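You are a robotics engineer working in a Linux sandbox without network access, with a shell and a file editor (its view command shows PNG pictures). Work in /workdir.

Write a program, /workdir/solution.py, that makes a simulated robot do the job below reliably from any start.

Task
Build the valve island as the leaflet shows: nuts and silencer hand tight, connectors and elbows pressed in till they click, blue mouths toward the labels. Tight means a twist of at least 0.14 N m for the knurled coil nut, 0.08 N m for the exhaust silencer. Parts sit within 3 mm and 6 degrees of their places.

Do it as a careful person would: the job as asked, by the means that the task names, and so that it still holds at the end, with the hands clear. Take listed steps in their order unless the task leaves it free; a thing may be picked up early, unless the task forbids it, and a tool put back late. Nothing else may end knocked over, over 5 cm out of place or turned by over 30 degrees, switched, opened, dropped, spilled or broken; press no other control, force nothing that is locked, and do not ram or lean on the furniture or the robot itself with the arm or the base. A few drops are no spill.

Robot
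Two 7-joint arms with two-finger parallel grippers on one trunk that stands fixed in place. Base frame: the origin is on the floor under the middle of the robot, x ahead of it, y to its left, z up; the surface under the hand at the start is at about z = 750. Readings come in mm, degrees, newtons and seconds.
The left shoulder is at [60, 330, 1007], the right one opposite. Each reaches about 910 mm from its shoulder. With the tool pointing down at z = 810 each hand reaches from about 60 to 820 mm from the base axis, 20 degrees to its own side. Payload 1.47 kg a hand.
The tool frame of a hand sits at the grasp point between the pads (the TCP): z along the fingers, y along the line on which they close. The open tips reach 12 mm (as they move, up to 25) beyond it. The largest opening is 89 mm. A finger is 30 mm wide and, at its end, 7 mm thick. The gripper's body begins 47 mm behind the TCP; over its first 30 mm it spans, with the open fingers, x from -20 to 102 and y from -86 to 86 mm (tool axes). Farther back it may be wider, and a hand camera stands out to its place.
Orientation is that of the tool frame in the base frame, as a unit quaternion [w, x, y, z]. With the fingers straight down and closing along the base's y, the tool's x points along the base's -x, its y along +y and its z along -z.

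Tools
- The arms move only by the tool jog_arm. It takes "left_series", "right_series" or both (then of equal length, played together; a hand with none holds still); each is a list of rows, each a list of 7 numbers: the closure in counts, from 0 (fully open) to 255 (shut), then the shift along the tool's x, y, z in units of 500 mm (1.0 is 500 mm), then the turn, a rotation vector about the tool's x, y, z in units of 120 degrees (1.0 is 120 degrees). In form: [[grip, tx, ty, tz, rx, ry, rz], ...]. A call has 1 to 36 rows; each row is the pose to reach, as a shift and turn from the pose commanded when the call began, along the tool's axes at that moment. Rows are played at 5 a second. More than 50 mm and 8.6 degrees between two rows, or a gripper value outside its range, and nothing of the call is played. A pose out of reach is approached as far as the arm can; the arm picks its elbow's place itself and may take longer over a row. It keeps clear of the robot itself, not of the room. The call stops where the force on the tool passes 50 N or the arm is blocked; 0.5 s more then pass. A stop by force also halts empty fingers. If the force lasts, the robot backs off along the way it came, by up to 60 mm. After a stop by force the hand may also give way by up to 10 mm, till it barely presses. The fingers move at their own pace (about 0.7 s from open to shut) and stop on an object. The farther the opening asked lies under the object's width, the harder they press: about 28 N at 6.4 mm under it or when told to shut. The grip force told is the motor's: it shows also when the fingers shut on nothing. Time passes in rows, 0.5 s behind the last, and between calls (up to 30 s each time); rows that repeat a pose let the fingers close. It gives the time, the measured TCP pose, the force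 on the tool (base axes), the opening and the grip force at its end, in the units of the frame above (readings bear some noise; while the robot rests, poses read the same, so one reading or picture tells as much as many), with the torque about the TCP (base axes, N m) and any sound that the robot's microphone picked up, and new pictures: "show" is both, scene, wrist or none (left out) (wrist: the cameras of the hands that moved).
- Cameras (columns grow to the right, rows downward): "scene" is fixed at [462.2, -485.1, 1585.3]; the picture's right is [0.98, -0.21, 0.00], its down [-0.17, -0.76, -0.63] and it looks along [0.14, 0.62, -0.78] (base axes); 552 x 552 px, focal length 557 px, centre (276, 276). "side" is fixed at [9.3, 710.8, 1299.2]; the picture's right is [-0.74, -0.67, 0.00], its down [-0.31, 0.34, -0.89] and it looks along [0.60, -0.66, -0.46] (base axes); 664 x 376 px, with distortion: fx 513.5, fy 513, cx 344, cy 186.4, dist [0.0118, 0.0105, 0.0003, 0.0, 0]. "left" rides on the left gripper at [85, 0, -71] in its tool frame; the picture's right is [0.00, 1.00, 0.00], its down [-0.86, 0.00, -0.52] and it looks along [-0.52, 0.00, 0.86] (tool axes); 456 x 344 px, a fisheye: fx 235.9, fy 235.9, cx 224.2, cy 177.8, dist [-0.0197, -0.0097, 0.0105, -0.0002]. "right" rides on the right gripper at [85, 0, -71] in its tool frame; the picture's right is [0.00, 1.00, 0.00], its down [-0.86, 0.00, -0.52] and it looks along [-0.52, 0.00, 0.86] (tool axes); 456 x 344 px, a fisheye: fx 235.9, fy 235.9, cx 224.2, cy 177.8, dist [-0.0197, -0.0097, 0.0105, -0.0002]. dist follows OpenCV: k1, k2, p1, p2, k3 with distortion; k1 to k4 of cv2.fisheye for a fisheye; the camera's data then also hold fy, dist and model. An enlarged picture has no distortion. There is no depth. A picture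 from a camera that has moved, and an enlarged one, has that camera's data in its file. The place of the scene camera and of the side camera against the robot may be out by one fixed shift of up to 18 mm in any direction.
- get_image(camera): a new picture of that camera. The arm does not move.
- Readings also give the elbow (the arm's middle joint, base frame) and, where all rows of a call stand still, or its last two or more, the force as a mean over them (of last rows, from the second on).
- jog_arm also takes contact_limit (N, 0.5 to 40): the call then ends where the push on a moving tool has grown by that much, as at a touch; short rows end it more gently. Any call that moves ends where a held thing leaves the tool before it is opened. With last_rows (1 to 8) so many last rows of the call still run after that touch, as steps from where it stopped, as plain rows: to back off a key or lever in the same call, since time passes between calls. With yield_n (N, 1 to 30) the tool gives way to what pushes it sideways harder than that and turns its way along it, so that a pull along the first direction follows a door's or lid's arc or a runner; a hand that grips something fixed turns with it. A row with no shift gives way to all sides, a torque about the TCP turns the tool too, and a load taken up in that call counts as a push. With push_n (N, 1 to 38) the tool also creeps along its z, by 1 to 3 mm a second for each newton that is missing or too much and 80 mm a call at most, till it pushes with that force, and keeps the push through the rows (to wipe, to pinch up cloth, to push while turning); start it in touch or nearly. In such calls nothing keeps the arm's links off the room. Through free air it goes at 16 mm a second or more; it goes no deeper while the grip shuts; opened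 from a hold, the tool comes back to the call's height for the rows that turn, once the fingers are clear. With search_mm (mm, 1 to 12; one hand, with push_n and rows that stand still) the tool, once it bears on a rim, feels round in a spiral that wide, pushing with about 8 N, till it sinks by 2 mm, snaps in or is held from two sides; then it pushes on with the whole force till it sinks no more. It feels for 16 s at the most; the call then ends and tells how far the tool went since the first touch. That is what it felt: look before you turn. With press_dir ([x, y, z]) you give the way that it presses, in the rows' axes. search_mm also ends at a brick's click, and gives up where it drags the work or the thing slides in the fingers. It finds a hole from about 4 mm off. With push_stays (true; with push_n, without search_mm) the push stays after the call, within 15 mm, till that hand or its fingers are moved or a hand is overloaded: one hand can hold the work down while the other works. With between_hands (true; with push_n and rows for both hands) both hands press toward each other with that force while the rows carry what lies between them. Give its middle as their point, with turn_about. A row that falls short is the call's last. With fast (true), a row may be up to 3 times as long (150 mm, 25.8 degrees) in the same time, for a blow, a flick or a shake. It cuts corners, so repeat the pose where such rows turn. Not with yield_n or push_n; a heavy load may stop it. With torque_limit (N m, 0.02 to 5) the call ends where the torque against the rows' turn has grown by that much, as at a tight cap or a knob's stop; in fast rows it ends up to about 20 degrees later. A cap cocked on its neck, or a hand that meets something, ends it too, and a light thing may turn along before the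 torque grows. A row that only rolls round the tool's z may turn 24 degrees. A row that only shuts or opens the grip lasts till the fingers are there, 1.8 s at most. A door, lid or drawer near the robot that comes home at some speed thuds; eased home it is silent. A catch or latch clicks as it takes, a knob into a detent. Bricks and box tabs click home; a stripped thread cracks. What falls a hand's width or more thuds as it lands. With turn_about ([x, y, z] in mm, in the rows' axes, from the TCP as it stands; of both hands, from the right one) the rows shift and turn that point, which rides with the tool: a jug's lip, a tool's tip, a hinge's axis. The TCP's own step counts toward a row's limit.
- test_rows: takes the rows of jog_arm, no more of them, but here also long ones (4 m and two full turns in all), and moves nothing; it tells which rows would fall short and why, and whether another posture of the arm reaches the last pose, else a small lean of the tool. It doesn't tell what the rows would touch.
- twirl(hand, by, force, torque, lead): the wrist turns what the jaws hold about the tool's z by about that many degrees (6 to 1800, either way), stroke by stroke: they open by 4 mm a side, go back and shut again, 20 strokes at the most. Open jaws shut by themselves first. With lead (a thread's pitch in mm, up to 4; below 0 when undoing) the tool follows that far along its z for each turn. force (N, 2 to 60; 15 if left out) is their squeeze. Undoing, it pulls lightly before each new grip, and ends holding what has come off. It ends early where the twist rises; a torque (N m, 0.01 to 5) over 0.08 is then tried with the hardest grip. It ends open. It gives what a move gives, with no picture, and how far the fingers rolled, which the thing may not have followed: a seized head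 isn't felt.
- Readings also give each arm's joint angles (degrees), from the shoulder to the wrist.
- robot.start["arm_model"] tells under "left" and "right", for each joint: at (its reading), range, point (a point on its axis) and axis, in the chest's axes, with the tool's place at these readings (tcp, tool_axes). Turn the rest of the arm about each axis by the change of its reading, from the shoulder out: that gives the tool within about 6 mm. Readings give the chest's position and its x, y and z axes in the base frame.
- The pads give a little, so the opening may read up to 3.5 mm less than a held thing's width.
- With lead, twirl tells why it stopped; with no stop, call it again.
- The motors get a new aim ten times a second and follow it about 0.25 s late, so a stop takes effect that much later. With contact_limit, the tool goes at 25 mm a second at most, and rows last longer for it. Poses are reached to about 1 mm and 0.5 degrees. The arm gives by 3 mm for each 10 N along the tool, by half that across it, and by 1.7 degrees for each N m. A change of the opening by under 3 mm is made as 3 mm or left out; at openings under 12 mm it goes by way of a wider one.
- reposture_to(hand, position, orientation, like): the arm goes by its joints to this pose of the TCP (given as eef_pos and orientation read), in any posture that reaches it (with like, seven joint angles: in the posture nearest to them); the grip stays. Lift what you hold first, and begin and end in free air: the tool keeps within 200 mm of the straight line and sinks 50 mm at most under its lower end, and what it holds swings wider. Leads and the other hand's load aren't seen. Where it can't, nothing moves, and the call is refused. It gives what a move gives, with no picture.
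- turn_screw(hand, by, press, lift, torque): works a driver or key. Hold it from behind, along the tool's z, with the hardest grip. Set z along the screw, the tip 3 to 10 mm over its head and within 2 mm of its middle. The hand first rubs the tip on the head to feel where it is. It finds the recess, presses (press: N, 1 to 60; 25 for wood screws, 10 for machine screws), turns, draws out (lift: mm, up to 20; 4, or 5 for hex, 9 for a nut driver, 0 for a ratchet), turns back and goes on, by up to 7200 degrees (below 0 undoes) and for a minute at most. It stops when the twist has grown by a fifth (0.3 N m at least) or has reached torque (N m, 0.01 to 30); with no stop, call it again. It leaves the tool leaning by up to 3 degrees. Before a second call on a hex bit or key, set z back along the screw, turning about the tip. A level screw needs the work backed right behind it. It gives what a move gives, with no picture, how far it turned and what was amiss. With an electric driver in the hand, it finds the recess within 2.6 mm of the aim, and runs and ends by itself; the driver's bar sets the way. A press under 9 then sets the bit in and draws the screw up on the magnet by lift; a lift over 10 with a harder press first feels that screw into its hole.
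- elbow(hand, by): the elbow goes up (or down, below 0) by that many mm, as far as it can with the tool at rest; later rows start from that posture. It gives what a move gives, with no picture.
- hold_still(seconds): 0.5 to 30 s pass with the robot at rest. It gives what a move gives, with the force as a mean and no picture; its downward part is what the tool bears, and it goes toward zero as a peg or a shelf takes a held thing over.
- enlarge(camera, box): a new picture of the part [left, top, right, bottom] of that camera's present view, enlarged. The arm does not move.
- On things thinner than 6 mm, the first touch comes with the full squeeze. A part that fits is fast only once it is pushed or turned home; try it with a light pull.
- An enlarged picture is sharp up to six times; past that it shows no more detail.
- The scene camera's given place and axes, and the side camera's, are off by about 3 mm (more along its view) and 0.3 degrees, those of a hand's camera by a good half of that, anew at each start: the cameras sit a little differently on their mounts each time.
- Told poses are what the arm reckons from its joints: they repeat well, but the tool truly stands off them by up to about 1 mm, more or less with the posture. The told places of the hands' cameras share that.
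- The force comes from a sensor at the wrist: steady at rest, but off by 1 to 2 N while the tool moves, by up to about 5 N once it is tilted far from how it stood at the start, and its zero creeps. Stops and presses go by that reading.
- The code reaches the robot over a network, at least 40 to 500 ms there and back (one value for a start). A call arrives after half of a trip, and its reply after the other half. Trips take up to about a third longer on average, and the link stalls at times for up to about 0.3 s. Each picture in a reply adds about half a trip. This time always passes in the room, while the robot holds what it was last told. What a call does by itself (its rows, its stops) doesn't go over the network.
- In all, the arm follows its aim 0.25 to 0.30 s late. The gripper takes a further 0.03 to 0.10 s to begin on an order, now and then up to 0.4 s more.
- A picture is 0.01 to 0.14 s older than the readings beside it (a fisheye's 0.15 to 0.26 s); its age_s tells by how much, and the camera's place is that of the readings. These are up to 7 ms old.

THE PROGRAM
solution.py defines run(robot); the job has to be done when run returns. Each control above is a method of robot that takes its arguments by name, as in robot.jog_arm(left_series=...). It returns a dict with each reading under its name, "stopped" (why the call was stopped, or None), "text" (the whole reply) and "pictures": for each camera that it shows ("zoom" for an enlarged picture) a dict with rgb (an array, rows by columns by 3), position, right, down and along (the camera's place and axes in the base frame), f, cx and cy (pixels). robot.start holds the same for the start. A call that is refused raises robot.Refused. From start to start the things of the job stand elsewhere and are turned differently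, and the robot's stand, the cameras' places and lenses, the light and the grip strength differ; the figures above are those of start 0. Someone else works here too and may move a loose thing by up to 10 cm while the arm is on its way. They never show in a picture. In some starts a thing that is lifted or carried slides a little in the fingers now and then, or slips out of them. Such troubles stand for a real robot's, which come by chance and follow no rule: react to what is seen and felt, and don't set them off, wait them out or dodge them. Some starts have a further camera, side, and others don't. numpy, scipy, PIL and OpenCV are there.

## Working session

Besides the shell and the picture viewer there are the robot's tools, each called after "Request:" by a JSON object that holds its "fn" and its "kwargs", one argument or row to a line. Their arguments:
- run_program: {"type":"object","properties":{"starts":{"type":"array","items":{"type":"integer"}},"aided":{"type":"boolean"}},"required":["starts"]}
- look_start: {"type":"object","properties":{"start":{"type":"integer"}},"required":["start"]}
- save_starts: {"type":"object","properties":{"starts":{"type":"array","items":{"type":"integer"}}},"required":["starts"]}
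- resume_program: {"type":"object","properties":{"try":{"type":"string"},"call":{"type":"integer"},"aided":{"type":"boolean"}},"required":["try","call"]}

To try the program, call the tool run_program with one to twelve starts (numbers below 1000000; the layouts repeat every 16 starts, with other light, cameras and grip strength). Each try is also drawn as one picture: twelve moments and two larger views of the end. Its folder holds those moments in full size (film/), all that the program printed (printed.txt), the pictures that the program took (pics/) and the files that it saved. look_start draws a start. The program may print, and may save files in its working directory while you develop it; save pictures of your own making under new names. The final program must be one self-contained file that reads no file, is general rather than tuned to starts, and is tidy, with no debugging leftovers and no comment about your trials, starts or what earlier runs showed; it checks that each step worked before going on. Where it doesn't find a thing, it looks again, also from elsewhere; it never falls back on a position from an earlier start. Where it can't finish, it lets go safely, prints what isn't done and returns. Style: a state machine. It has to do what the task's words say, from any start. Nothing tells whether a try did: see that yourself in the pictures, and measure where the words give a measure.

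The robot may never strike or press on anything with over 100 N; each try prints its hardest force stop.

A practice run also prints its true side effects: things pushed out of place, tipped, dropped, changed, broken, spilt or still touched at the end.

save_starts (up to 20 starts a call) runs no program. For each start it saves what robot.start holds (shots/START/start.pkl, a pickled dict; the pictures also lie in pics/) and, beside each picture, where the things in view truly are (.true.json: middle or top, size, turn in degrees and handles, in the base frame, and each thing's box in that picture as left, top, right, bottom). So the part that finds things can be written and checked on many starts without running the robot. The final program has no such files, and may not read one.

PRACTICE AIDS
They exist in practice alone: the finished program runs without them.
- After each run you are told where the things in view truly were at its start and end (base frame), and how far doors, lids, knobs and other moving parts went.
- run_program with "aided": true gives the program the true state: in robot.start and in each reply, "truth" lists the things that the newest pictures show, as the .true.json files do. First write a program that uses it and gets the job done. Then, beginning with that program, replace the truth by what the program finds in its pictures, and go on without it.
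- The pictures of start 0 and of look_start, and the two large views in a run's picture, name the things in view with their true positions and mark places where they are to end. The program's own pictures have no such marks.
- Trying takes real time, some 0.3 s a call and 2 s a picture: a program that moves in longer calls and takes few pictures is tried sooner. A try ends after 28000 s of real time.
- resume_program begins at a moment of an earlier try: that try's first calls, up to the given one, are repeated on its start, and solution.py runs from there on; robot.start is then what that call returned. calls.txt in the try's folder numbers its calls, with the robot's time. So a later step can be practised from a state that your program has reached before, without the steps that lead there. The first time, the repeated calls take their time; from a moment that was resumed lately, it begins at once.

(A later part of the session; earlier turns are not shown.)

```bash
cd /workdir && ls -la . src dev && cat src/a_geo.py src/b_shapes.py
```

```text
.:
total 52
drwxr-xr-x  9 agent agent 4096 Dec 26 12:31 .
drwxr-xr-x 22 root  root  4096 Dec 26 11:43 ..
drwxr-xr-x  2 agent agent 4096 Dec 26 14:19 dev
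-rw-r--r--  1 agent agent  660 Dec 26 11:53 mont.py
drwxr-xr-x  2 agent agent 4096 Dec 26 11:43 pics
drwxr-xr-x 39 agent agent 4096 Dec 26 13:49 runs
drwxr-xr-x 38 agent agent 4096 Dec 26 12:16 shots
-rw-r--r--  1 agent agent 5650 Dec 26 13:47 solution.py
drwxr-xr-x  2 agent agent 4096 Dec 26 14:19 src
drwxr-xr-x  3 agent agent 4096 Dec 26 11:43 start0
drwxr-xr-x  2 agent agent 4096 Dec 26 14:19 tmp
-rw-r--r--  1 agent agent  278 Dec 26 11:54 truthlib.py

dev:
total 136
drwxr-xr-x 2 agent agent 4096 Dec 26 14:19 .
drwxr-xr-x 9 agent agent 4096 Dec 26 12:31 ..
-rw-r--r-- 1 agent agent 3732 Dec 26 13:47 a_geo_old.py
-rw-r--r-- 1 agent agent  727 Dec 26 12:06 an.py
-rw-r--r-- 1 agent agent 4561 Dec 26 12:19 base0.py
-rw-r--r-- 1 agent agent 6039 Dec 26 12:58 base1.py
-rw-r--r-- 1 agent agent 1779 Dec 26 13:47 d1.py
-rw-r--r-- 1 agent agent  986 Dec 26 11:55 e1.py
-rw-r--r-- 1 agent agent 1284 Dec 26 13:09 e10.py
-rw-r--r-- 1 agent agent  365 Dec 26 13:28 e11.py
-rw-r--r-- 1 agent agent 1120 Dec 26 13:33 e12.py
-rw-r--r-- 1 agent agent  936 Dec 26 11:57 e2.py
-rw-r--r-- 1 agent agent 1185 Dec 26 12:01 e3.py
-rw-r--r-- 1 agent agent 1875 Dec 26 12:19 e4.py
-rw-r--r-- 1 agent agent 1028 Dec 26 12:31 e5.py
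-rw-r--r-- 1 agent agent  477 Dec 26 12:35 e6.py
-rw-r--r-- 1 agent agent 2177 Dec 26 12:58 e7.py
-rw-r--r-- 1 agent agent 1385 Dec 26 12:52 e8.py
-rw-r--r-- 1 agent agent 1543 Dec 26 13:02 e9.py
-rw-r--r-- 1 agent agent  839 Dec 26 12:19 k1.py
-rw-r--r-- 1 agent agent 1269 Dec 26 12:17 m1.py
-rw-r--r-- 1 agent agent 2775 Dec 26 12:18 m2.py
-rw-r--r-- 1 agent agent 1685 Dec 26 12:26 m3.py
-rw-r--r-- 1 agent agent 1510 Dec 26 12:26 m4.py
-rw-r--r-- 1 agent agent  691 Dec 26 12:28 m5.py
-rw-r--r-- 1 agent agent 5197 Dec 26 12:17 met.py
-rw-r--r-- 1 agent agent 1026 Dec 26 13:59 t1.py
-rw-r--r-- 1 agent agent 1609 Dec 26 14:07 t2.py
-rw-r--r-- 1 agent agent  618 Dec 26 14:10 t3.py
-rw-r--r-- 1 agent agent 2410 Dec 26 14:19 t4.py
-rw-r--r-- 1 agent agent  239 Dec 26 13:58 vis0.py

src:
total 68
drwxr-xr-x 2 agent agent  4096 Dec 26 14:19 .
drwxr-xr-x 9 agent agent  4096 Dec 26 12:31 ..
-rw-r--r-- 1 agent agent  3874 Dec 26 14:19 a_geo.py
-rw-r--r-- 1 agent agent 10332 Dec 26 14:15 b_shapes.py
-rw-r--r-- 1 agent agent 10403 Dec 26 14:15 c_vision.py
-rw-r--r-- 1 agent agent 11644 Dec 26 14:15 d_world.py
-rw-r--r-- 1 agent agent  6205 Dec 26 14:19 e_arm.py
-rw-r--r-- 1 agent agent 12131 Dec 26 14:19 f_plan.py
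"""Builds the valve island: coils, nuts, silencer, connectors and elbows, in the leaflet's order.

Lengths are in mm, angles in degrees, forces in N. A pose is a 4 x 4 matrix.
"""
from dataclasses import dataclass, replace
from functools import lru_cache
from itertools import compress, product

import cv2
import numpy as np
from scipy.spatial import ConvexHull
from scipy.spatial.transform import Rotation

# ------------------------------------------------------------------------------------------ frames

X, Y, Z = np.eye(3)
TABLE = 750.0


def shift(x=0.0, y=0.0, z=0.0):
    frame = np.eye(4)
    frame[:3, 3] = x, y, z
    return frame


def turn(vector):
    frame = np.eye(4)
    frame[:3, :3] = cv2.Rodrigues(np.radians(np.asarray(vector, float)))[0]
    return frame


def frame_of(x, y, z, origin=(0, 0, 0)):
    frame = shift(*origin)
    frame[:3, :3] = Rotation.from_matrix(np.c_[x, y, z]).as_matrix()
    return frame


def turn_vector(frame):
    return Rotation.from_matrix(frame[..., :3, :3]).as_rotvec(degrees=True)


def carry(frame, points):
    """Points given in the frame, in the frame's parent; a stack of frames gives a stack of results."""
    origin = frame[:3, 3] if frame.ndim == 2 else frame[..., None, :3, 3]
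    return np.asarray(points, float) @ np.swapaxes(frame[..., :3, :3], -1, -2) + origin


def norm(vectors):
    return np.linalg.norm(vectors, axis=-1)


inv = np.linalg.inv
DOWN = turn(180 * Y)


class Kinematics:
    """Forward and inverse kinematics of one arm, for many postures at once."""

    def __init__(self, start, hand):
        model = start["arm_model"][hand]
        chest = frame_of(*start["chest axes"], start["chest position"])
        self.at = np.array(model["at"])
        self.low, self.high = np.array(model["range"]).T
        self.points = carry(chest, model["point"])
        self.axes = np.array(model["axis"]) @ chest[:3, :3].T
        self.axes /= norm(self.axes)[:, None]
        self.tool = chest @ frame_of(*model["tool_axes"], model["tcp"])
        self.twist = np.zeros((7, 4, 4))
        self.twist[:, :3, :3] = np.cross(self.axes[:, None], -np.eye(3))
        self.twist[:, :3, 3] = np.cross(self.points, self.axes)

    def forward(self, joints):
        """The tool's poses, and the points and axes of the seven joints."""
        angle = np.radians(np.atleast_2d(joints) - self.at)[..., None, None]
        links = np.eye(4) + np.sin(angle) * self.twist + (1 - np.cos(angle)) * (self.twist @ self.twist)
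        for k in range(1, 7):
            links[:, k] = links[:, k - 1] @ links[:, k]
        axes = (links[..., :3, :3] @ self.axes[..., None])[..., 0]
        points = (links[..., :3, :3] @ self.points[..., None])[..., 0] + links[..., :3, 3]
        return links[:, 6] @ self.tool, points, axes

    def inverse(self, poses, seeds, steps=16):
        """Postures for the tool's poses, drawn toward an upright elbow, and whether each gets there."""
        joints = np.array(seeds, float)
        for step in range(steps + 1):
            tool, points, axes = self.forward(joints)
            error = np.c_[(poses[:, :3, 3] - tool[:, :3, 3]) / 300, np.radians(turn_vector(poses @ inv(tool)))]
            if step == steps:
                return joints, norm(error) < 2e-3
            columns = np.concatenate([np.cross(axes, tool[:, None, :3, 3] - points) / 300, axes], 2)
            rows = np.swapaxes(columns, 1, 2)
            wish = np.zeros_like(joints)
            if step < steps - 5:
                wish[:, 2] = -0.3 * np.radians(joints[:, 2])
            rest = error[..., None] - rows @ wish[..., None]
            move = wish + (columns @ np.linalg.solve(rows @ columns + 1e-3 * np.eye(6), rest))[..., 0]
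            joints += np.degrees(move * np.minimum(1, 0.6 / (abs(move).max(1, keepdims=True) + 1e-9)))
            joints[:, ::2] = (joints[:, ::2] + 180) % 360 - 180


# ------------------------------------------------------------------------------------------ shapes

GREEN, BLACK, WHITE, RED, BLUE, YELLOW, BROWN, ANY = range(8)


@dataclass(eq=False)
class Solid:
    """A convex piece of a thing. A mark has no body: it is a line drawn on a piece of the same colour."""
    colour: int
    points: np.ndarray
    planes: np.ndarray
    mark: bool = False

    def __post_init__(self):
        self.middle = (self.points.min(0) + self.points.max(0)) / 2
        self.radius = 0 if self.mark else norm(self.points - self.middle).max()


def solid_round(colour, points, mark=False):
    planes = np.zeros((0, 4)) if mark else np.unique(ConvexHull(points).equations.round(5), axis=0)
    return Solid(colour, np.unique(points, axis=0), planes, mark)


def block(colour, x, y, z, bevel=0.0, mark=False):
    corners = np.array(list(product(x, y, z)), float)
    inward = np.sign(corners.mean(0) - corners) * bevel
    return solid_round(colour, np.concatenate([corners + inward * (1 - axis) for axis in (X, Y, Z)]), mark)


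def rod(colour, profile, at=(0, 0, 0), axis=2, sides=20, mark=False):
    """A round or many-sided piece from (radius, height) pairs."""
    angle = np.arange(sides) * 2 * np.pi / sides
    rings = [np.c_[radius * np.cos(angle), radius * np.sin(angle), np.full(sides, height)] for radius, height in profile]
    return solid_round(colour, np.roll(np.concatenate(rings), axis + 1, 1) + at, mark)


def circle(colour, radius, at):
    return rod(colour, [(radius, 0)], at, mark=True)


def placed(solids, pose):
    back = inv(pose)
    return [Solid(solid.colour, carry(pose, solid.points), solid.planes @ back, solid.mark) for solid in solids]


def cast(solids, origins, directions):
    """The colour that each ray meets first (the table's where it meets nothing), and how far along the ray."""
    origins = np.broadcast_to(origins, directions.shape)
    directions = directions / norm(directions)[:, None]
    colour, far = np.full(len(directions), GREEN), np.full(len(directions), np.inf)
    square, ahead = (origins ** 2).sum(1), (origins * directions).sum(1)
    for solid in solids:
        if solid.mark:
            continue
        middle, normals = solid.middle, solid.planes[:, :3].T
        miss = square - origins @ (2 * middle) + middle @ middle - (directions @ middle - ahead) ** 2
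        rays = np.flatnonzero(miss < solid.radius ** 2)
        if len(rays):
            rate = (directions[rays] @ normals).astype(np.float32) + 1e-12
            cross = -(origins[rays] @ normals + solid.planes[:, 3]).astype(np.float32) / rate
            enter, leave = np.where(rate < 0, cross, 0).max(1), np.where(rate > 0, cross, np.inf).min(1)
            hit = (enter < leave) & (enter < far[rays])
            colour[rays[hit]], far[rays[hit]] = solid.colour, enter[hit]
    return colour, far


# The manifold's origin is at the foot of its first stem; x runs toward the exhaust, y away from the labels.
PLATE_TOP = TABLE + 32
STATIONS = (0, 45, 90, 135)
EXHAUST = (181, -6)
MANIFOLD = [block(WHITE, (-30, 206), (-52, 48), (-26, 0), 0.5), circle(WHITE, 5.8, (*EXHAUST, 0)),
            block(WHITE, (-29.9, 205.9), (-51.9, 47.9), (0, 0), mark=True)]
MANIFOLD += [solid for x in STATIONS for solid in (rod(WHITE, [(4.3, 0), (4.3, 30)], (x, 0, 0)),
                                                   rod(YELLOW, [(4, 30), (4, 37.2), (3.2, 38)], (x, 0, 0)),
                                                   rod(YELLOW, [(7.5, 0), (7.5, 2.7), (7.2, 3)], (x, -32, 0)),
                                                   rod(ANY, [(4.2, 2.9), (4.2, 3.1)], (x, -32, 0)))]
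FIXTURE = [block(BLACK, (-47, 223), (-69, 65), (-32, -26), 1)]
FIXTURE += [block(BROWN, x, y, (-26, -14)) for x, y in product([(-20, 0), (176, 196)], [(-60, -53), (49, 56)])]
FIXTURE += [block(BROWN, x, y, (-26, -14)) for x, y in product([(-38, -31), (207, 214)], [(-42, -22), (18, 38)])]

# The holder strip's origin is at the mouth of its first small hole.
STRIP_TOP = TABLE + 22
SMALL_HOLES, LARGE_HOLE = (0, 42, 84, 126), 167.5
STRIP = [block(WHITE, (-21, 189), (-17, 17), (-22, 0), 1), block(ANY, (-37, 205), (-11, 11), (-22, -17)),
         block(WHITE, (-20.8, 188.8), (-16.8, 16.8), (0, 0), mark=True), circle(WHITE, 5.2, (LARGE_HOLE, 0, 0))]
STRIP += [circle(WHITE, 4.3, (x, 0, 0)) for x in SMALL_HOLES]


def leaflet_solid(width):
    """The leaflet is a tent; its origin is at the middle of its front foot line."""
    section = ((0, 0), (150, 255), (230, 0))
    return solid_round(ANY, np.array([(x, y, z) for x, z in section for y in (-width / 2, width / 2)]))


@dataclass(eq=False)
class Kind:
    """A kind of loose part, in its own frame: z points up and y away from the labels where it is fitted."""
    name: str
    solids: list
    rests: list           # the sides that may be up when it lies loose, the usual one first
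    period: float         # it looks the same after this turn about z; 0 for a round part
    pinches: list         # across x, y and z: the middle between the pads and the width there
    hold: tuple           # for fitting it: the finger tips' y and z, and on which side of y the camera is
    seats: list           # where it belongs on the manifold
    entry: float          # how far over its seat it meets the manifold
    holes: tuple = ()     # the holes of the strip that keep it upright
    depth: float = 0.0    # how deep it stands in them
    sink: float = 0.0     # how far its foot is under the surface when a slanted grip lets go of it
    turns: float = 0.0    # the turns of its thread
    twist: float = 0.0    # the twist (N m) that it has to bear
    clicks: bool = False

    def __post_init__(self):
        self.points = np.concatenate([solid.points for solid in self.solids if not solid.mark])
        self.middle = (self.points.min(0) + self.points.max(0)) / 2
        self.radius = norm(self.points - self.middle).max()
        self.colours = sorted({solid.colour for solid in self.solids})

    def resting(self, up):
        """The pose with this side up, its middle over the origin and its lowest point at height zero."""
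        side = X if abs(up[0]) < 0.5 else Z
        pose = inv(frame_of(side, np.cross(up, side), up)) @ shift(*-self.middle)
        return shift(z=-carry(pose, self.points)[:, 2].min()) @ pose


COIL = Kind(
    "coil",
    [block(BLACK, (-11, 11), (-15, 15), (0, 30), 0.8), block(BLACK, (-11, 11), (14, 45), (0, 12), 0.8),
     block(YELLOW, (-4.5, 4.5), (24.5, 37.5), (12, 21), 0.4), block(WHITE, (-8.5, 8.5), (-15.05, -14.9), (9, 21)),
     circle(BLACK, 5.5, (0, 0, 30)), circle(BLACK, 5.5, (0, 0, 0)),
     block(BLACK, (-10.8, 10.8), (-14.8, 14.8), (30, 30), mark=True)],
    rests=[Z, X, -X, Y, -Z], period=360, pinches=[((0, 3, 14), 22), ((0, 15, 8), 60), ((0, 0, 15), 30)],
    hold=(0, 10, 1), seats=[(x, 0, 0) for x in STATIONS], entry=38)
NUT = Kind(
    "nut",
    [rod(RED, [(10, 0), (10.5, 0.5), (10.5, 12.5), (10, 13)]),
     *(circle(RED, radius, (0, 0, z)) for radius, z in product((5.2, 10.3), (0, 13)))],
    rests=[Z, X], period=0, pinches=[((0, 0, 6.5), 21), ((0, 0, 6.5), 21), ((0, 0, 6.5), 13)],
    hold=(0, 2, 1), seats=[(x, 0, 30) for x in STATIONS], entry=8, sink=-7, turns=6, twist=0.14)
SILENCER = Kind(
    "silencer",
    [rod(BROWN, [(8, 12.8), (8, 37), (6.5, 39)]), rod(YELLOW, [(8.1, 7.3), (8.1, 12.8)]),
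     rod(YELLOW, [(4, 0), (4.8, 0.8), (4.8, 7.3)])],
    rests=[X, -Z], period=0, pinches=[((0, 0, 24), 16), ((0, 0, 24), 16), ((0, 0, 19.5), 39)],
    hold=(0, 18, 1), seats=[(*EXHAUST, -7.3)], entry=7.3, holes=(LARGE_HOLE,), depth=7.3, sink=7.3, turns=3, twist=0.08)
CONNECTOR = Kind(
    "connector",
    [block(WHITE, (-11, 11), (-13.5, 13.5), (0, 22.5), 1.2), rod(BLACK, [(6.4, 22.5), (6.4, 27)], sides=6),
     *(block(YELLOW, (-3.5, 3.5), (y - 1.3, y + 1.3), (22.4, 22.6)) for y in (-10, 10)),
     block(WHITE, (-5, 5), (-7, 7), (0, 0), mark=True),
     block(WHITE, (-10.8, 10.8), (-13.3, 13.3), (22.5, 22.5), mark=True),
     *(block(WHITE, (x, x), (-13.3, 13.3), (0.2, 22.3), mark=True) for x in (-11, 11))],
    rests=[X, Z, Y, -Z], period=180, pinches=[((0, 0, 12), 22), ((0, 0, 12), 27), ((0, 0, 13.5), 27)],
    hold=(3, 6, 1), seats=[(x, 31, 12) for x in STATIONS], entry=9, clicks=True)
ELBOW = Kind(
    "elbow",
    [rod(BLACK, [(6.75, 16), (6.75, 37.5), (4.5, 40)]), rod(BLACK, [(3.1, 0), (3.9, 0.8), (3.9, 16)]),
     rod(BLACK, [(6.5, -18), (6.5, 0)], (0, 0, 32), axis=1),
     rod(BLUE, [(6.2, -22), (7, -21), (7, -19), (6.2, -18)], (0, 0, 32), axis=1)],
    rests=[X, -X, Y], period=360, pinches=[((0, -4, 30), 14), ((0, -7.6, 32), 28.7), ((0, 0, 20), 40)],
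    hold=(-3, 22, -1), seats=[(x, -32, -13) for x in STATIONS], entry=16, holes=SMALL_HOLES, depth=16, sink=7,
    clicks=True)
KINDS = (COIL, NUT, SILENCER, CONNECTOR, ELBOW)


@dataclass(eq=False)
class Part:
    kind: Kind
    pose: np.ndarray

    @property
    def middle(self):
        return carry(self.pose, self.kind.middle)

    @property
    def solids(self):
        return placed(self.kind.solids, self.pose)

    @property
    def up(self):
        """The side that is nearest to being up."""
        axis = abs(self.pose[2, :3]).argmax()
        return np.eye(3)[axis] * np.sign(self.pose[2, axis])


def finger_tip(opening):
    """How far the finger tips stand out beyond the tool point."""
    return np.sqrt(55 ** 2 - (opening / 2 - 9) ** 2) - 30.04


def finger_boxes(opening):
    """Plate, rounded tip, rib, knuckle and link of both fingers, as x, y and z ranges in the tool's frame."""
    pad, tip = opening / 2, finger_tip(opening)
    boxes = [((-16, 16), (pad, pad + 7), (tip - 39, tip - 2.8)),
             ((-13.2, 13.2), (pad, pad + 7), (tip - 2.8, tip)),
             ((-8, 8), (pad + 7, pad + 13.5), (tip - 39, tip - 8.5)),
             ((-15, 15), (pad - 1, pad + 19), (tip - 58, tip - 39)),
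             ((-15, 15), (pad, 53 + 0.74 * pad), (-62, tip - 48))]
    return boxes + [(x, (-y[1], -y[0]), z) for x, y, z in boxes]


# The gripper's body, its flange, the camera with its strut, and the box on the other side.
HAND_BOXES = [((-21, 27), (-52, 52), (-160, -45)), ((-40, 40), (-58, 58), (-190, -150)),
              ((70, 106), (-13, 13), (-94, -64)), ((27, 80), (-10, 10), (-125, -85)),
              ((-53, -21), (-20, 20), (-115, -79))]
```

```bash
cd /workdir && cat src/c_vision.py src/d_world.py
```

```text
# ------------------------------------------------------------------------------------------ vision

# For each colour: log red/green, log blue/green and log brightness against the table, then their spreads.
PALETTE = np.array([[0.0, 0.0, 0.0, 0.08, 0.07, 0.35],
                    [0.35, 0.1, -1.0, 0.18, 0.13, 0.3],
                    [0.47, 0.1, 0.5, 0.1, 0.1, 0.4],
                    [1.6, 0.1, -0.2, 0.4, 0.2, 0.4],
                    [-0.3, 0.7, -0.2, 0.3, 0.25, 0.4],
                    [0.65, -0.9, 0.0, 0.15, 0.3, 0.5],
                    [0.95, -0.5, 0.0, 0.2, 0.25, 0.4]], np.float32)


class View:
    """An undistorted picture of a hand's camera, with the likelihood of each colour in it."""

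    def __init__(self, picture, tool, opening, camera):
        self.told = frame_of(picture["right"], picture["down"], picture["along"], picture["position"])
        self.tool, self.camera = tool, camera
        self.focal, self.centre = picture["f"], np.array([picture["cx"], picture["cy"]]) - 0.5
        self.size = np.array(picture["rgb"].shape[1::-1])
        self.rgb = cv2.GaussianBlur(picture["rgb"].astype(np.float32), (0, 0), 0.8)
        self.gripper = placed([block(ANY, *box) for box in finger_boxes(opening) + HAND_BOXES[:1]], tool)
        self.colours = self.classify()

    def features(self):
        red, green, blue = np.moveaxis(np.log(self.rgb + 8), 2, 0)
        features = np.dstack([red - green, blue - green, np.log(self.rgb.mean(2) + 8)])
        table = (abs(features[..., :2] - self.camera.table[:2]) < 0.16).all(2) & (features[..., 2] > 4)
        if table.mean() > 0.15:
            self.camera.table = np.median(features[table], axis=0)
        return features - self.camera.table

    def classify(self):
        features = self.features()
        likelihood = np.dstack([(1 + (((features - row[:3]) / row[3:]) ** 2).sum(2) / 6) ** -4.5 / row[3:].prod()
                                for row in PALETTE])
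        return likelihood / likelihood.sum(2, keepdims=True)

    def frame(self, correction=None):
        correction = self.camera.correction if correction is None else correction
        return self.tool @ correction @ inv(self.tool) @ self.told

    @property
    def eye(self):
        return self.frame()[:3, 3]

    def project(self, points, correction=None):
        local = carry(inv(self.frame(correction)), points)
        return local[..., :2] / np.maximum(local[..., 2:], 1) * self.focal + self.centre

    def rays(self, pixels):
        return np.c_[(pixels - self.centre) / self.focal, np.ones(len(pixels))] @ self.frame()[:3, :3].T

    def inside(self, pixels, margin=0):
        return ((pixels >= margin) & (pixels <= self.size - 1 - margin)).all(-1)


def sample(image, pixels):
    """The image's values at a table of pixels."""
    pixels = pixels.astype(np.float32)
    return np.dstack([cv2.remap(np.ascontiguousarray(image[..., k:k + 4]), pixels[..., 0], pixels[..., 1],
                                cv2.INTER_LINEAR, borderMode=cv2.BORDER_REPLICATE)
                      for k in range(0, image.shape[2], 4)])


def gains(seen, expected):
    """For each colour, how much better than the expected one it explains what is seen."""
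    seen = np.concatenate([seen, np.zeros_like(seen[..., :1])], -1)
    explained = np.take_along_axis(seen, expected[..., None], -1)
    gain = seen + 0.25 * (1 - seen[..., [GREEN]]) * (expected == GREEN)[..., None] - explained - 0.1
    gain[expected == ANY] = gain[..., ANY] = gain[..., GREEN] = 0
    return gain.astype(np.float32)


def grid(centre, half, step):
    steps = np.arange(-int(half / step), int(half / step) + 1) * step
    return np.stack(np.meshgrid(steps, steps, [0], indexing="ij"), -1)[:, :, 0] + centre


def best_match(solids, poses, eye, gain, points, half):
    """Slides each pose's look over a level grid of gains; gives the best pose, its gain and its area."""
    step, centre = points[1, 0, 0] - points[0, 0, 0], points[len(points) // 2, points.shape[1] // 2]
    window = grid(centre, half, step)
    back = inv(np.array(poses))
    eyes = carry(back, [eye])
    directions = carry(back, window.reshape(-1, 3)) - eyes
    looks = cast(solids, np.broadcast_to(eyes, directions.shape).reshape(-1, 3), directions.reshape(-1, 3))[0]
    colours = sorted({solid.colour for solid in solids} - {ANY})
    best = None
    for pose, look in zip(poses, looks.reshape(len(poses), *window.shape[:2])):
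        score = sum(cv2.matchTemplate(np.ascontiguousarray(gain[..., colour]), (look == colour).astype(np.float32),
                                      cv2.TM_CCORR) for colour in colours) * step ** 2
        if best is None or score.max() > best[1]:
            move = (np.array(np.unravel_index(score.argmax(), score.shape)) - np.array(score.shape) // 2) * step
            best = shift(*move) @ pose, score.max(), np.isin(look, colours).sum() * step ** 2
    return best


def outline(view, solids, others, spacing=4):
    """Points on the solids' visible outlines, their outward normals in the picture, and the colours on both sides."""
    pieces = []
    for solid in solids:
        pixels = view.project(solid.points)
        hull = cv2.convexHull(pixels.astype(np.float32), returnPoints=False)[:, 0]
        hull = np.r_[hull, hull[0]]
        sides = np.diff(pixels[hull], axis=0)
        ends = np.r_[0, np.cumsum(norm(sides))]
        stops = np.arange(spacing / 2, min(ends[-1], 8000), spacing)
        sides = sides[np.searchsorted(ends, stops) - 1]
        pieces.append((np.stack([np.interp(stops, ends, values) for values in solid.points[hull].T], 1),
                       sides[:, ::-1] * (1, -1) / norm(sides)[:, None],
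                       np.full(len(stops), solid.colour), np.full(len(stops), solid.mark)))
    points, normals, inner, mark = map(np.concatenate, zip(*pieces))
    pixels, scene = view.project(points), solids + others + view.gripper
    within, (outer, far), beyond = (cast(scene, view.eye, view.rays(pixels + normals * step)) for step in (-2, 1.5, 5))
    keep = ((far > norm(points - view.eye) - 2) & (within[0] == inner) & ((outer == inner) == mark) & (beyond[0] == outer)
            & (inner != ANY) & (outer != ANY) & view.inside(pixels, 5))
    return points[keep], normals[keep], inner[keep], outer[keep]


def find_edges(view, pixels, normals, inner, outer, reach):
    """How far along each normal the picture has the edge, and how clear it is (0 to 1)."""
    offsets = np.arange(-reach - 3, reach + 3.1, 0.5)
    lines = pixels[:, None] + normals[:, None] * offsets[:, None]
    along = normals[:, None, ::-1] * (1, -1)
    profile = sum(sample(view.rgb, lines + along * aside) for aside in (-1.5, 0, 1.5)) / 3
    slope = norm(profile[:, 2:] - profile[:, :-2])[:, 5:-5]
    rows, offsets = np.arange(len(pixels)), offsets[6:-6]
    colours = sample(view.colours, lines)
    inside, outside = colours[rows, :, inner], colours[rows, :, outer]
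    change = np.maximum(inside[:, :-12] - inside[:, 12:], outside[:, 12:] - outside[:, :-12])
    agrees = np.where((inner == outer)[:, None], np.maximum(inside[:, :-12], inside[:, 12:]), change).clip(0.15, 1)
    peak = np.pad((slope[:, 1:-1] >= slope[:, :-2]) & (slope[:, 1:-1] >= slope[:, 2:]), ((0, 0), (1, 1)))
    clarity = peak * agrees * slope ** 2 / (slope ** 2 + 16)
    best = (clarity * slope ** 0.25 * np.exp(-0.5 * (offsets / reach) ** 2))[:, 1:-1].argmax(1) + 1
    before, at, after = slope[rows, best - 1], slope[rows, best], slope[rows, best + 1]
    fine = np.clip(0.5 * (before - after) / np.minimum(before - 2 * at + after, -1e-6), -1, 1)
    return offsets[best] + 0.5 * fine, clarity[rows, best]


def nudge(values):
    return shift(*values[:3]) @ turn(values[3:])


def fit(solids, pose, views, others, spread, about=None, reaches=(4, 2.5, 1.5, 1), camera_spread=(0,) * 6):
    """Moves the pose until the solids' outlines lie on the pictures' edges.

    The spreads tell how far it may be off along and around the axes of the frame `about`; with a camera
    spread the camera's correction is fitted too. Gives the pose and the share of outline that found its edge.
    """
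    about = shift(*pose[:3, 3]) if about is None else about
    spread = np.r_[spread, camera_spread]
    free = np.flatnonzero(spread)
    values, correction = np.zeros(12), views[0].camera.correction

    def moved(values):
        return about @ nudge(values[:6]) @ inv(about) @ pose

    def misses(values, marks):
        corrected = correction @ nudge(values[6:]) if any(camera_spread) else None
        return np.concatenate([((view.project(carry(moved(values), points), corrected) - edges) * normals).sum(1) * scale
                               for view, points, edges, normals, scale in marks])

    for reach in reaches:
        marks, clarity = [], []
        for view in views:
            points, normals, inner, outer = outline(view, placed(solids, moved(values)), others)
            if len(points) > 5:
                pixels = view.project(points)
                scale = carry(inv(view.frame()), points)[:, 2] / view.focal
                offsets, clear = find_edges(view, pixels, normals, inner, outer, max(3, round(reach / scale.mean())))
                marks.append((view, carry(inv(moved(values)), points), pixels + normals * offsets[:, None], normals, scale))
                clarity.append(clear)
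        if not marks:
            return moved(values), 0.0
        clarity = np.concatenate(clarity)
        tolerance = max(0.25, reach / 4)
        miss = misses(values, marks)
        slopes = np.stack([(misses(values + 0.01 * np.eye(12)[k], marks) - miss) / 0.01 for k in free], 1)
        change = np.zeros(len(free))
        for _ in range(8):
            weight = clarity / (tolerance ** 2 + (miss + slopes @ change) ** 2) * min(1, 60 * len(marks) / len(miss))
            stiffness = 1 / (spread[free] ** 2 + 0.25 * (values[free] + change) ** 2)
            change = -np.linalg.solve((slopes.T * weight) @ slopes + np.diag(stiffness),
                                      (slopes.T * weight) @ miss + stiffness * values[free])
        values[free] += change
        if any(camera_spread):
            views[0].camera.correction = correction @ nudge(values[6:])
    pixel = np.concatenate([mark[4] for mark in marks])
    return moved(values), float(np.mean(clarity * (abs(miss + slopes @ change) < np.maximum(0.6, 1.2 * pixel))))


# ------------------------------------------------------------------------------------------ the work place

CELL = 2.0
CORNER = np.array([100.0, -700.0])
CELLS = np.stack(np.meshgrid(np.arange(100, 1100, CELL), np.arange(-700, 700, CELL), [TABLE], indexing="ij"), -1)[:, :, 0]
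LEVEL = (2.0, 2.0, 0, 0, 0, 6.0)


def cells_of(points):
    cells = np.rint((points[..., :2] - CORNER) / CELL).astype(int)
    return np.clip(cells[..., 0], 0, CELLS.shape[0] - 1), np.clip(cells[..., 1], 0, CELLS.shape[1] - 1)


def round_brush(radius):
    return cv2.getStructuringElement(cv2.MORPH_ELLIPSE, (2 * round(radius) + 1,) * 2)


def raise_over(heights, solids):
    """Raises a height map to the tops of the solids."""
    for solid in solids:
        (left, near), (right, far) = np.transpose(cells_of(np.array([solid.points.min(0), solid.points.max(0)])))
        patch = heights[left:right + 1, near:far + 1]
        above = CELLS[left:right + 1, near:far + 1].reshape(-1, 3) + 1000 * Z
        drop = cast([solid], above, np.tile(-Z, (len(above), 1)))[1]
        np.maximum(patch, (TABLE + 1000 - drop).reshape(patch.shape), out=patch, casting="unsafe")
    return heights


def yaws(period, step):
    return [turn(angle * Z) for angle in np.arange(0, max(period, 1), step)]


class World:
    """What is known of the table: the fixed things, the loose parts and the fitted ones."""

    def __init__(self):
        self.manifold = self.fixture = self.strip = None
        self.leaflet, self.loose, self.fitted = [], [], []
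        self.tall = self.table = self.ground = None

    def fixed_solids(self):
        return placed(MANIFOLD, self.manifold) + self.surroundings() + [s for part in self.fitted for s in part.solids]

    def surroundings(self):
        return placed(FIXTURE, self.fixture) + placed(STRIP, self.strip) + self.leaflet

    def loose_solids(self, without=None):
        return [solid for part in self.loose if part is not without for solid in part.solids]

    def heights(self, without=None):
        return raise_over(self.ground.copy(), [s for part in self.fitted for s in part.solids] + self.loose_solids(without))

    def map_out(self, views):
        """Finds the manifold, the strip, the leaflet and the table's edges; tells whether they were all there."""
        total, weights = np.zeros((*CELLS.shape[:2], ANY), np.float32), np.zeros(CELLS.shape[:2], np.float32)
        for view in views:
            pixels = view.project(CELLS)
            weight = np.clip(np.minimum(pixels, view.size - pixels).min(2), 0, None) ** 3
            total += sample(view.colours, pixels) * weight[..., None]
            weights += weight
        seen = total / (weights[..., None] + 1e-9)
        bulky = cv2.morphologyEx(np.uint8(seen[..., GREEN] < 0.5), cv2.MORPH_OPEN, round_brush(30 / CELL))
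        self.fixture = self.manifold = self.locate(MANIFOLD + FIXTURE, PLATE_TOP, 360, seen, weights == 0, views)
        if self.manifold is None:
            return False
        level = np.full(CELLS.shape[:2], TABLE, np.float32)
        covered = cv2.dilate(np.uint8(raise_over(level.copy(), placed(FIXTURE, self.fixture)) > TABLE), round_brush(3))
        self.strip = self.locate(STRIP, STRIP_TOP, 180, seen, (bulky | covered) > 0, views)
        if self.strip is None:
            return False
        near_fixture = cv2.dilate(covered, round_brush(50 / CELL)) > 0
        bulky[near_fixture] = 0
        self.table = (bulky == 0) & (abs(CELLS[..., 1]) < 640) & (CELLS[..., 0] < 960)
        self.find_leaflet(bulky & (seen[..., WHITE] > 0.5) & (CELLS[..., 0] > self.manifold[0, 3]))
        behind_front_edge = np.cumsum(bulky == 0, axis=0) > 0
        sloped = cv2.dilate(np.uint8(raise_over(level.copy(), self.leaflet) > TABLE), round_brush(4)) > 0
        level[(bulky > 0) & (weights > 0) & behind_front_edge & ~sloped & (seen[..., WHITE] < 0.5)] = TABLE + 220
        self.ground = raise_over(level, placed(MANIFOLD, self.manifold) + self.surroundings())
        return True

    @staticmethod
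    def locate(solids, top, period, seen, hidden, views):
        """The pose of a fixed thing: roughly from the map of colours, then from its edges in the pictures."""
        gain = gains(seen, np.where(hidden, ANY, GREEN))[::2, ::2]
        points = CELLS[::2, ::2]
        centre = points[len(points) // 2, points.shape[1] // 2]
        corners = np.concatenate([solid.points for solid in solids])
        middle = (corners.min(0) + corners.max(0)) / 2 * (1, 1, 0)
        poses = [shift(*centre[:2], top) @ yaw @ shift(*-middle) for yaw in yaws(period, 5)]
        pose, score, area = best_match(solids, poses, centre + 1e4 * Z, gain, points, norm(corners - middle).max())
        near = [view for view in views if view.inside(view.project(carry(pose, middle)), -60)]
        if score < 0.4 * area or not near:
            return None
        pose, support = fit(solids, pose, near, [], (8, 8, 0, 0, 0, 4), shift(*carry(pose, middle)), (14, 10, 6, 4, 2.5))
        return pose if support > 0.2 else None

    def find_leaflet(self, white):
        count, labels, stats, _ = cv2.connectedComponentsWithStats(np.uint8(white))
        if count < 2 or stats[1:, cv2.CC_STAT_AREA].max() * CELL ** 2 < 8000:
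            return
        sheet = labels == 1 + stats[1:, cv2.CC_STAT_AREA].argmax()
        columns = np.flatnonzero(sheet.any(0))
        front = CELLS[sheet.argmax(0)[columns], columns]
        lines = []
        for yaw in np.arange(-45, 45, 0.5):
            ahead, across = carry(turn(-yaw * Z), front)[:, :2].T
            on_line = abs(ahead - np.percentile(ahead, 25)) < 4
            lines.append((on_line.sum(), yaw, ahead[on_line].mean(), across[on_line].min(), across[on_line].max()))
        _, yaw, ahead, right, left = max(lines)
        self.leaflet = placed([leaflet_solid(left - right + 70)], turn(yaw * Z) @ shift(ahead - 4, (left + right) / 2, TABLE))

    def chart(self, view, centre, half, step, known):
        """A level grid of points with the gains that the picture gives there against the known things."""
        points = grid(centre, half, step)
        rays = points.reshape(-1, 3) - view.eye
        expected, far = cast(known + view.gripper, view.eye, rays)
        in_front = far < norm(rays) * (1 - 10 / (view.eye[2] - centre[2]))
        pixels = view.project(points)
        expected = np.where(in_front | ~view.inside(pixels).ravel(), ANY, expected).reshape(pixels.shape[:2])
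        return points, gains(sample(view.colours, pixels), expected)

    def support(self, view, part, known):
        """How well the picture bears the part out (about 1 at best), its area in sight, and its whole area."""
        step = part.kind.radius / 22
        points, gain = self.chart(view, part.middle, part.kind.radius * 1.3, step, known)
        look = cast(part.solids, view.eye, points.reshape(-1, 3) - view.eye)[0]
        values = gain.reshape(len(look), -1)[np.arange(len(look)), look][np.isin(look, part.kind.colours)]
        in_sight = np.count_nonzero(values)
        return values.sum() / max(in_sight, 1), in_sight * step ** 2, len(values) * step ** 2

    def floors(self, kind, view, pixel):
        """The heights on which a part seen at this pixel may rest, each with the sides that may be up."""
        ray = view.rays(pixel[None])[0]
        for floor in (TABLE, STRIP_TOP, PLATE_TOP):
            spot = view.eye + ray * (floor + 10 - view.eye[2]) / ray[2]
            if floor == TABLE or (abs(self.ground[cells_of(grid(spot, 24, 4))] - floor) < 1).any():
                yield floor, kind.rests, spot
                if floor == STRIP_TOP and kind.holes:
                    yield floor - kind.depth, [Z], spot

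    def may_rest(self, part, floor):
        if part.kind.holes and part.up[2] > 0:
            return any(norm((carry(self.strip, x * X) - part.pose[:3, 3])[:2]) < 5 for x in part.kind.holes)
        under = self.ground[cells_of(grid(part.middle, 4, 2))]
        return abs(under - floor).min() < 7 and self.table[cells_of(part.middle)]

    def identify(self, view, pixel, kinds, known, reach=16):
        """The part that best explains what is seen round the pixel, or None."""
        guesses = []
        for kind in kinds:
            half, step = kind.radius * 1.25, max(1.2, kind.radius / 15)
            for floor, rests, spot in self.floors(kind, view, pixel):
                points, gain = self.chart(view, spot, half + reach, step, known)
                for up in rests:
                    poses = [shift(*spot[:2], floor) @ yaw @ kind.resting(up)
                             for yaw in yaws(kind.period if abs(up[2]) else 360, 15)]
                    pose, score, area = best_match(kind.solids, poses, view.eye, gain, points, half)
                    if score > 0.35 * area and self.may_rest(Part(kind, pose), floor):
                        guesses.append((score, up is rests[0] or abs(up @ rests[0]) > 0.5 > abs(up[2]), Part(kind, pose)))
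        best, most = None, 0
        for score, usual, part in guesses:
            if score > 0.7 * max(guess[0] for guess in guesses):
                part.pose, edges = fit(part.kind.solids, part.pose, [view], known, LEVEL, shift(*part.middle))
                support, area = self.support(view, part, known)[:2]
                merit = support * area * (0.5 + edges) * (1.25 if usual else 1)
                if support > 0.4 and merit > most:
                    best, most = part, merit
        return best

    def update(self, view):
        """Drops the loose parts that the picture doesn't bear out, and adds those that it shows."""
        fixed = self.fixed_solids()
        for part in [part for part in self.loose if view.inside(view.project(part.middle))]:
            support, in_sight, area = self.support(view, part, fixed + self.loose_solids(part))
            if in_sight > 0.6 * area and support < 0.3:
                self.loose.remove(part)
        pixels = np.stack(np.meshgrid(*(np.arange(1.0, size, 3) for size in view.size)), -1)
        rays = view.rays(pixels.reshape(-1, 2))
        seen = sample(view.colours, pixels)
        spots = view.eye + rays * ((TABLE + 10 - view.eye[2]) / np.minimum(rays[:, 2:], -0.05))
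        spots = spots.reshape(*pixels.shape[:2], 3)
        area = abs(np.cross(*np.gradient(spots, axis=(0, 1)))[..., 2])
        known = fixed + self.loose_solids()
        expected = cast(known + view.gripper, view.eye, rays)[0].reshape(area.shape)
        odd = np.uint8((gains(seen, expected).max(2) > 0.5) & self.table[cells_of(spots)] & (area < 60))
        brush = round_brush(max(1, 2.2 / np.sqrt(np.median(area))))
        for _ in range(24):
            odd = cv2.morphologyEx(odd, cv2.MORPH_OPEN, brush)
            if not odd.any():
                break
            peak = np.unravel_index(cv2.distanceTransform(odd, cv2.DIST_L2, 3).argmax(), odd.shape)
            labels = cv2.connectedComponents(odd)[1]
            blob = (labels == labels[peak]) & (norm(spots - spots[peak]) < 35)
            amount = (seen * area[..., None])[blob].sum(0)
            kinds = [kind for kind in KINDS if amount[kind.solids[0].colour] > max(60, 0.25 * amount.sum())]
            whole = view.inside(pixels[blob], 4).all()
            part = self.identify(view, pixels[blob].mean(0), kinds, known) if whole else None
            if part:
                self.loose = [other for other in self.loose if norm(other.middle - part.middle) > 14] + [part]
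                known = fixed + self.loose_solids()
                blob = (cast(part.solids, view.eye, rays)[0] != GREEN).reshape(odd.shape)
                blob[peak] = True
            odd[blob] = 0
```

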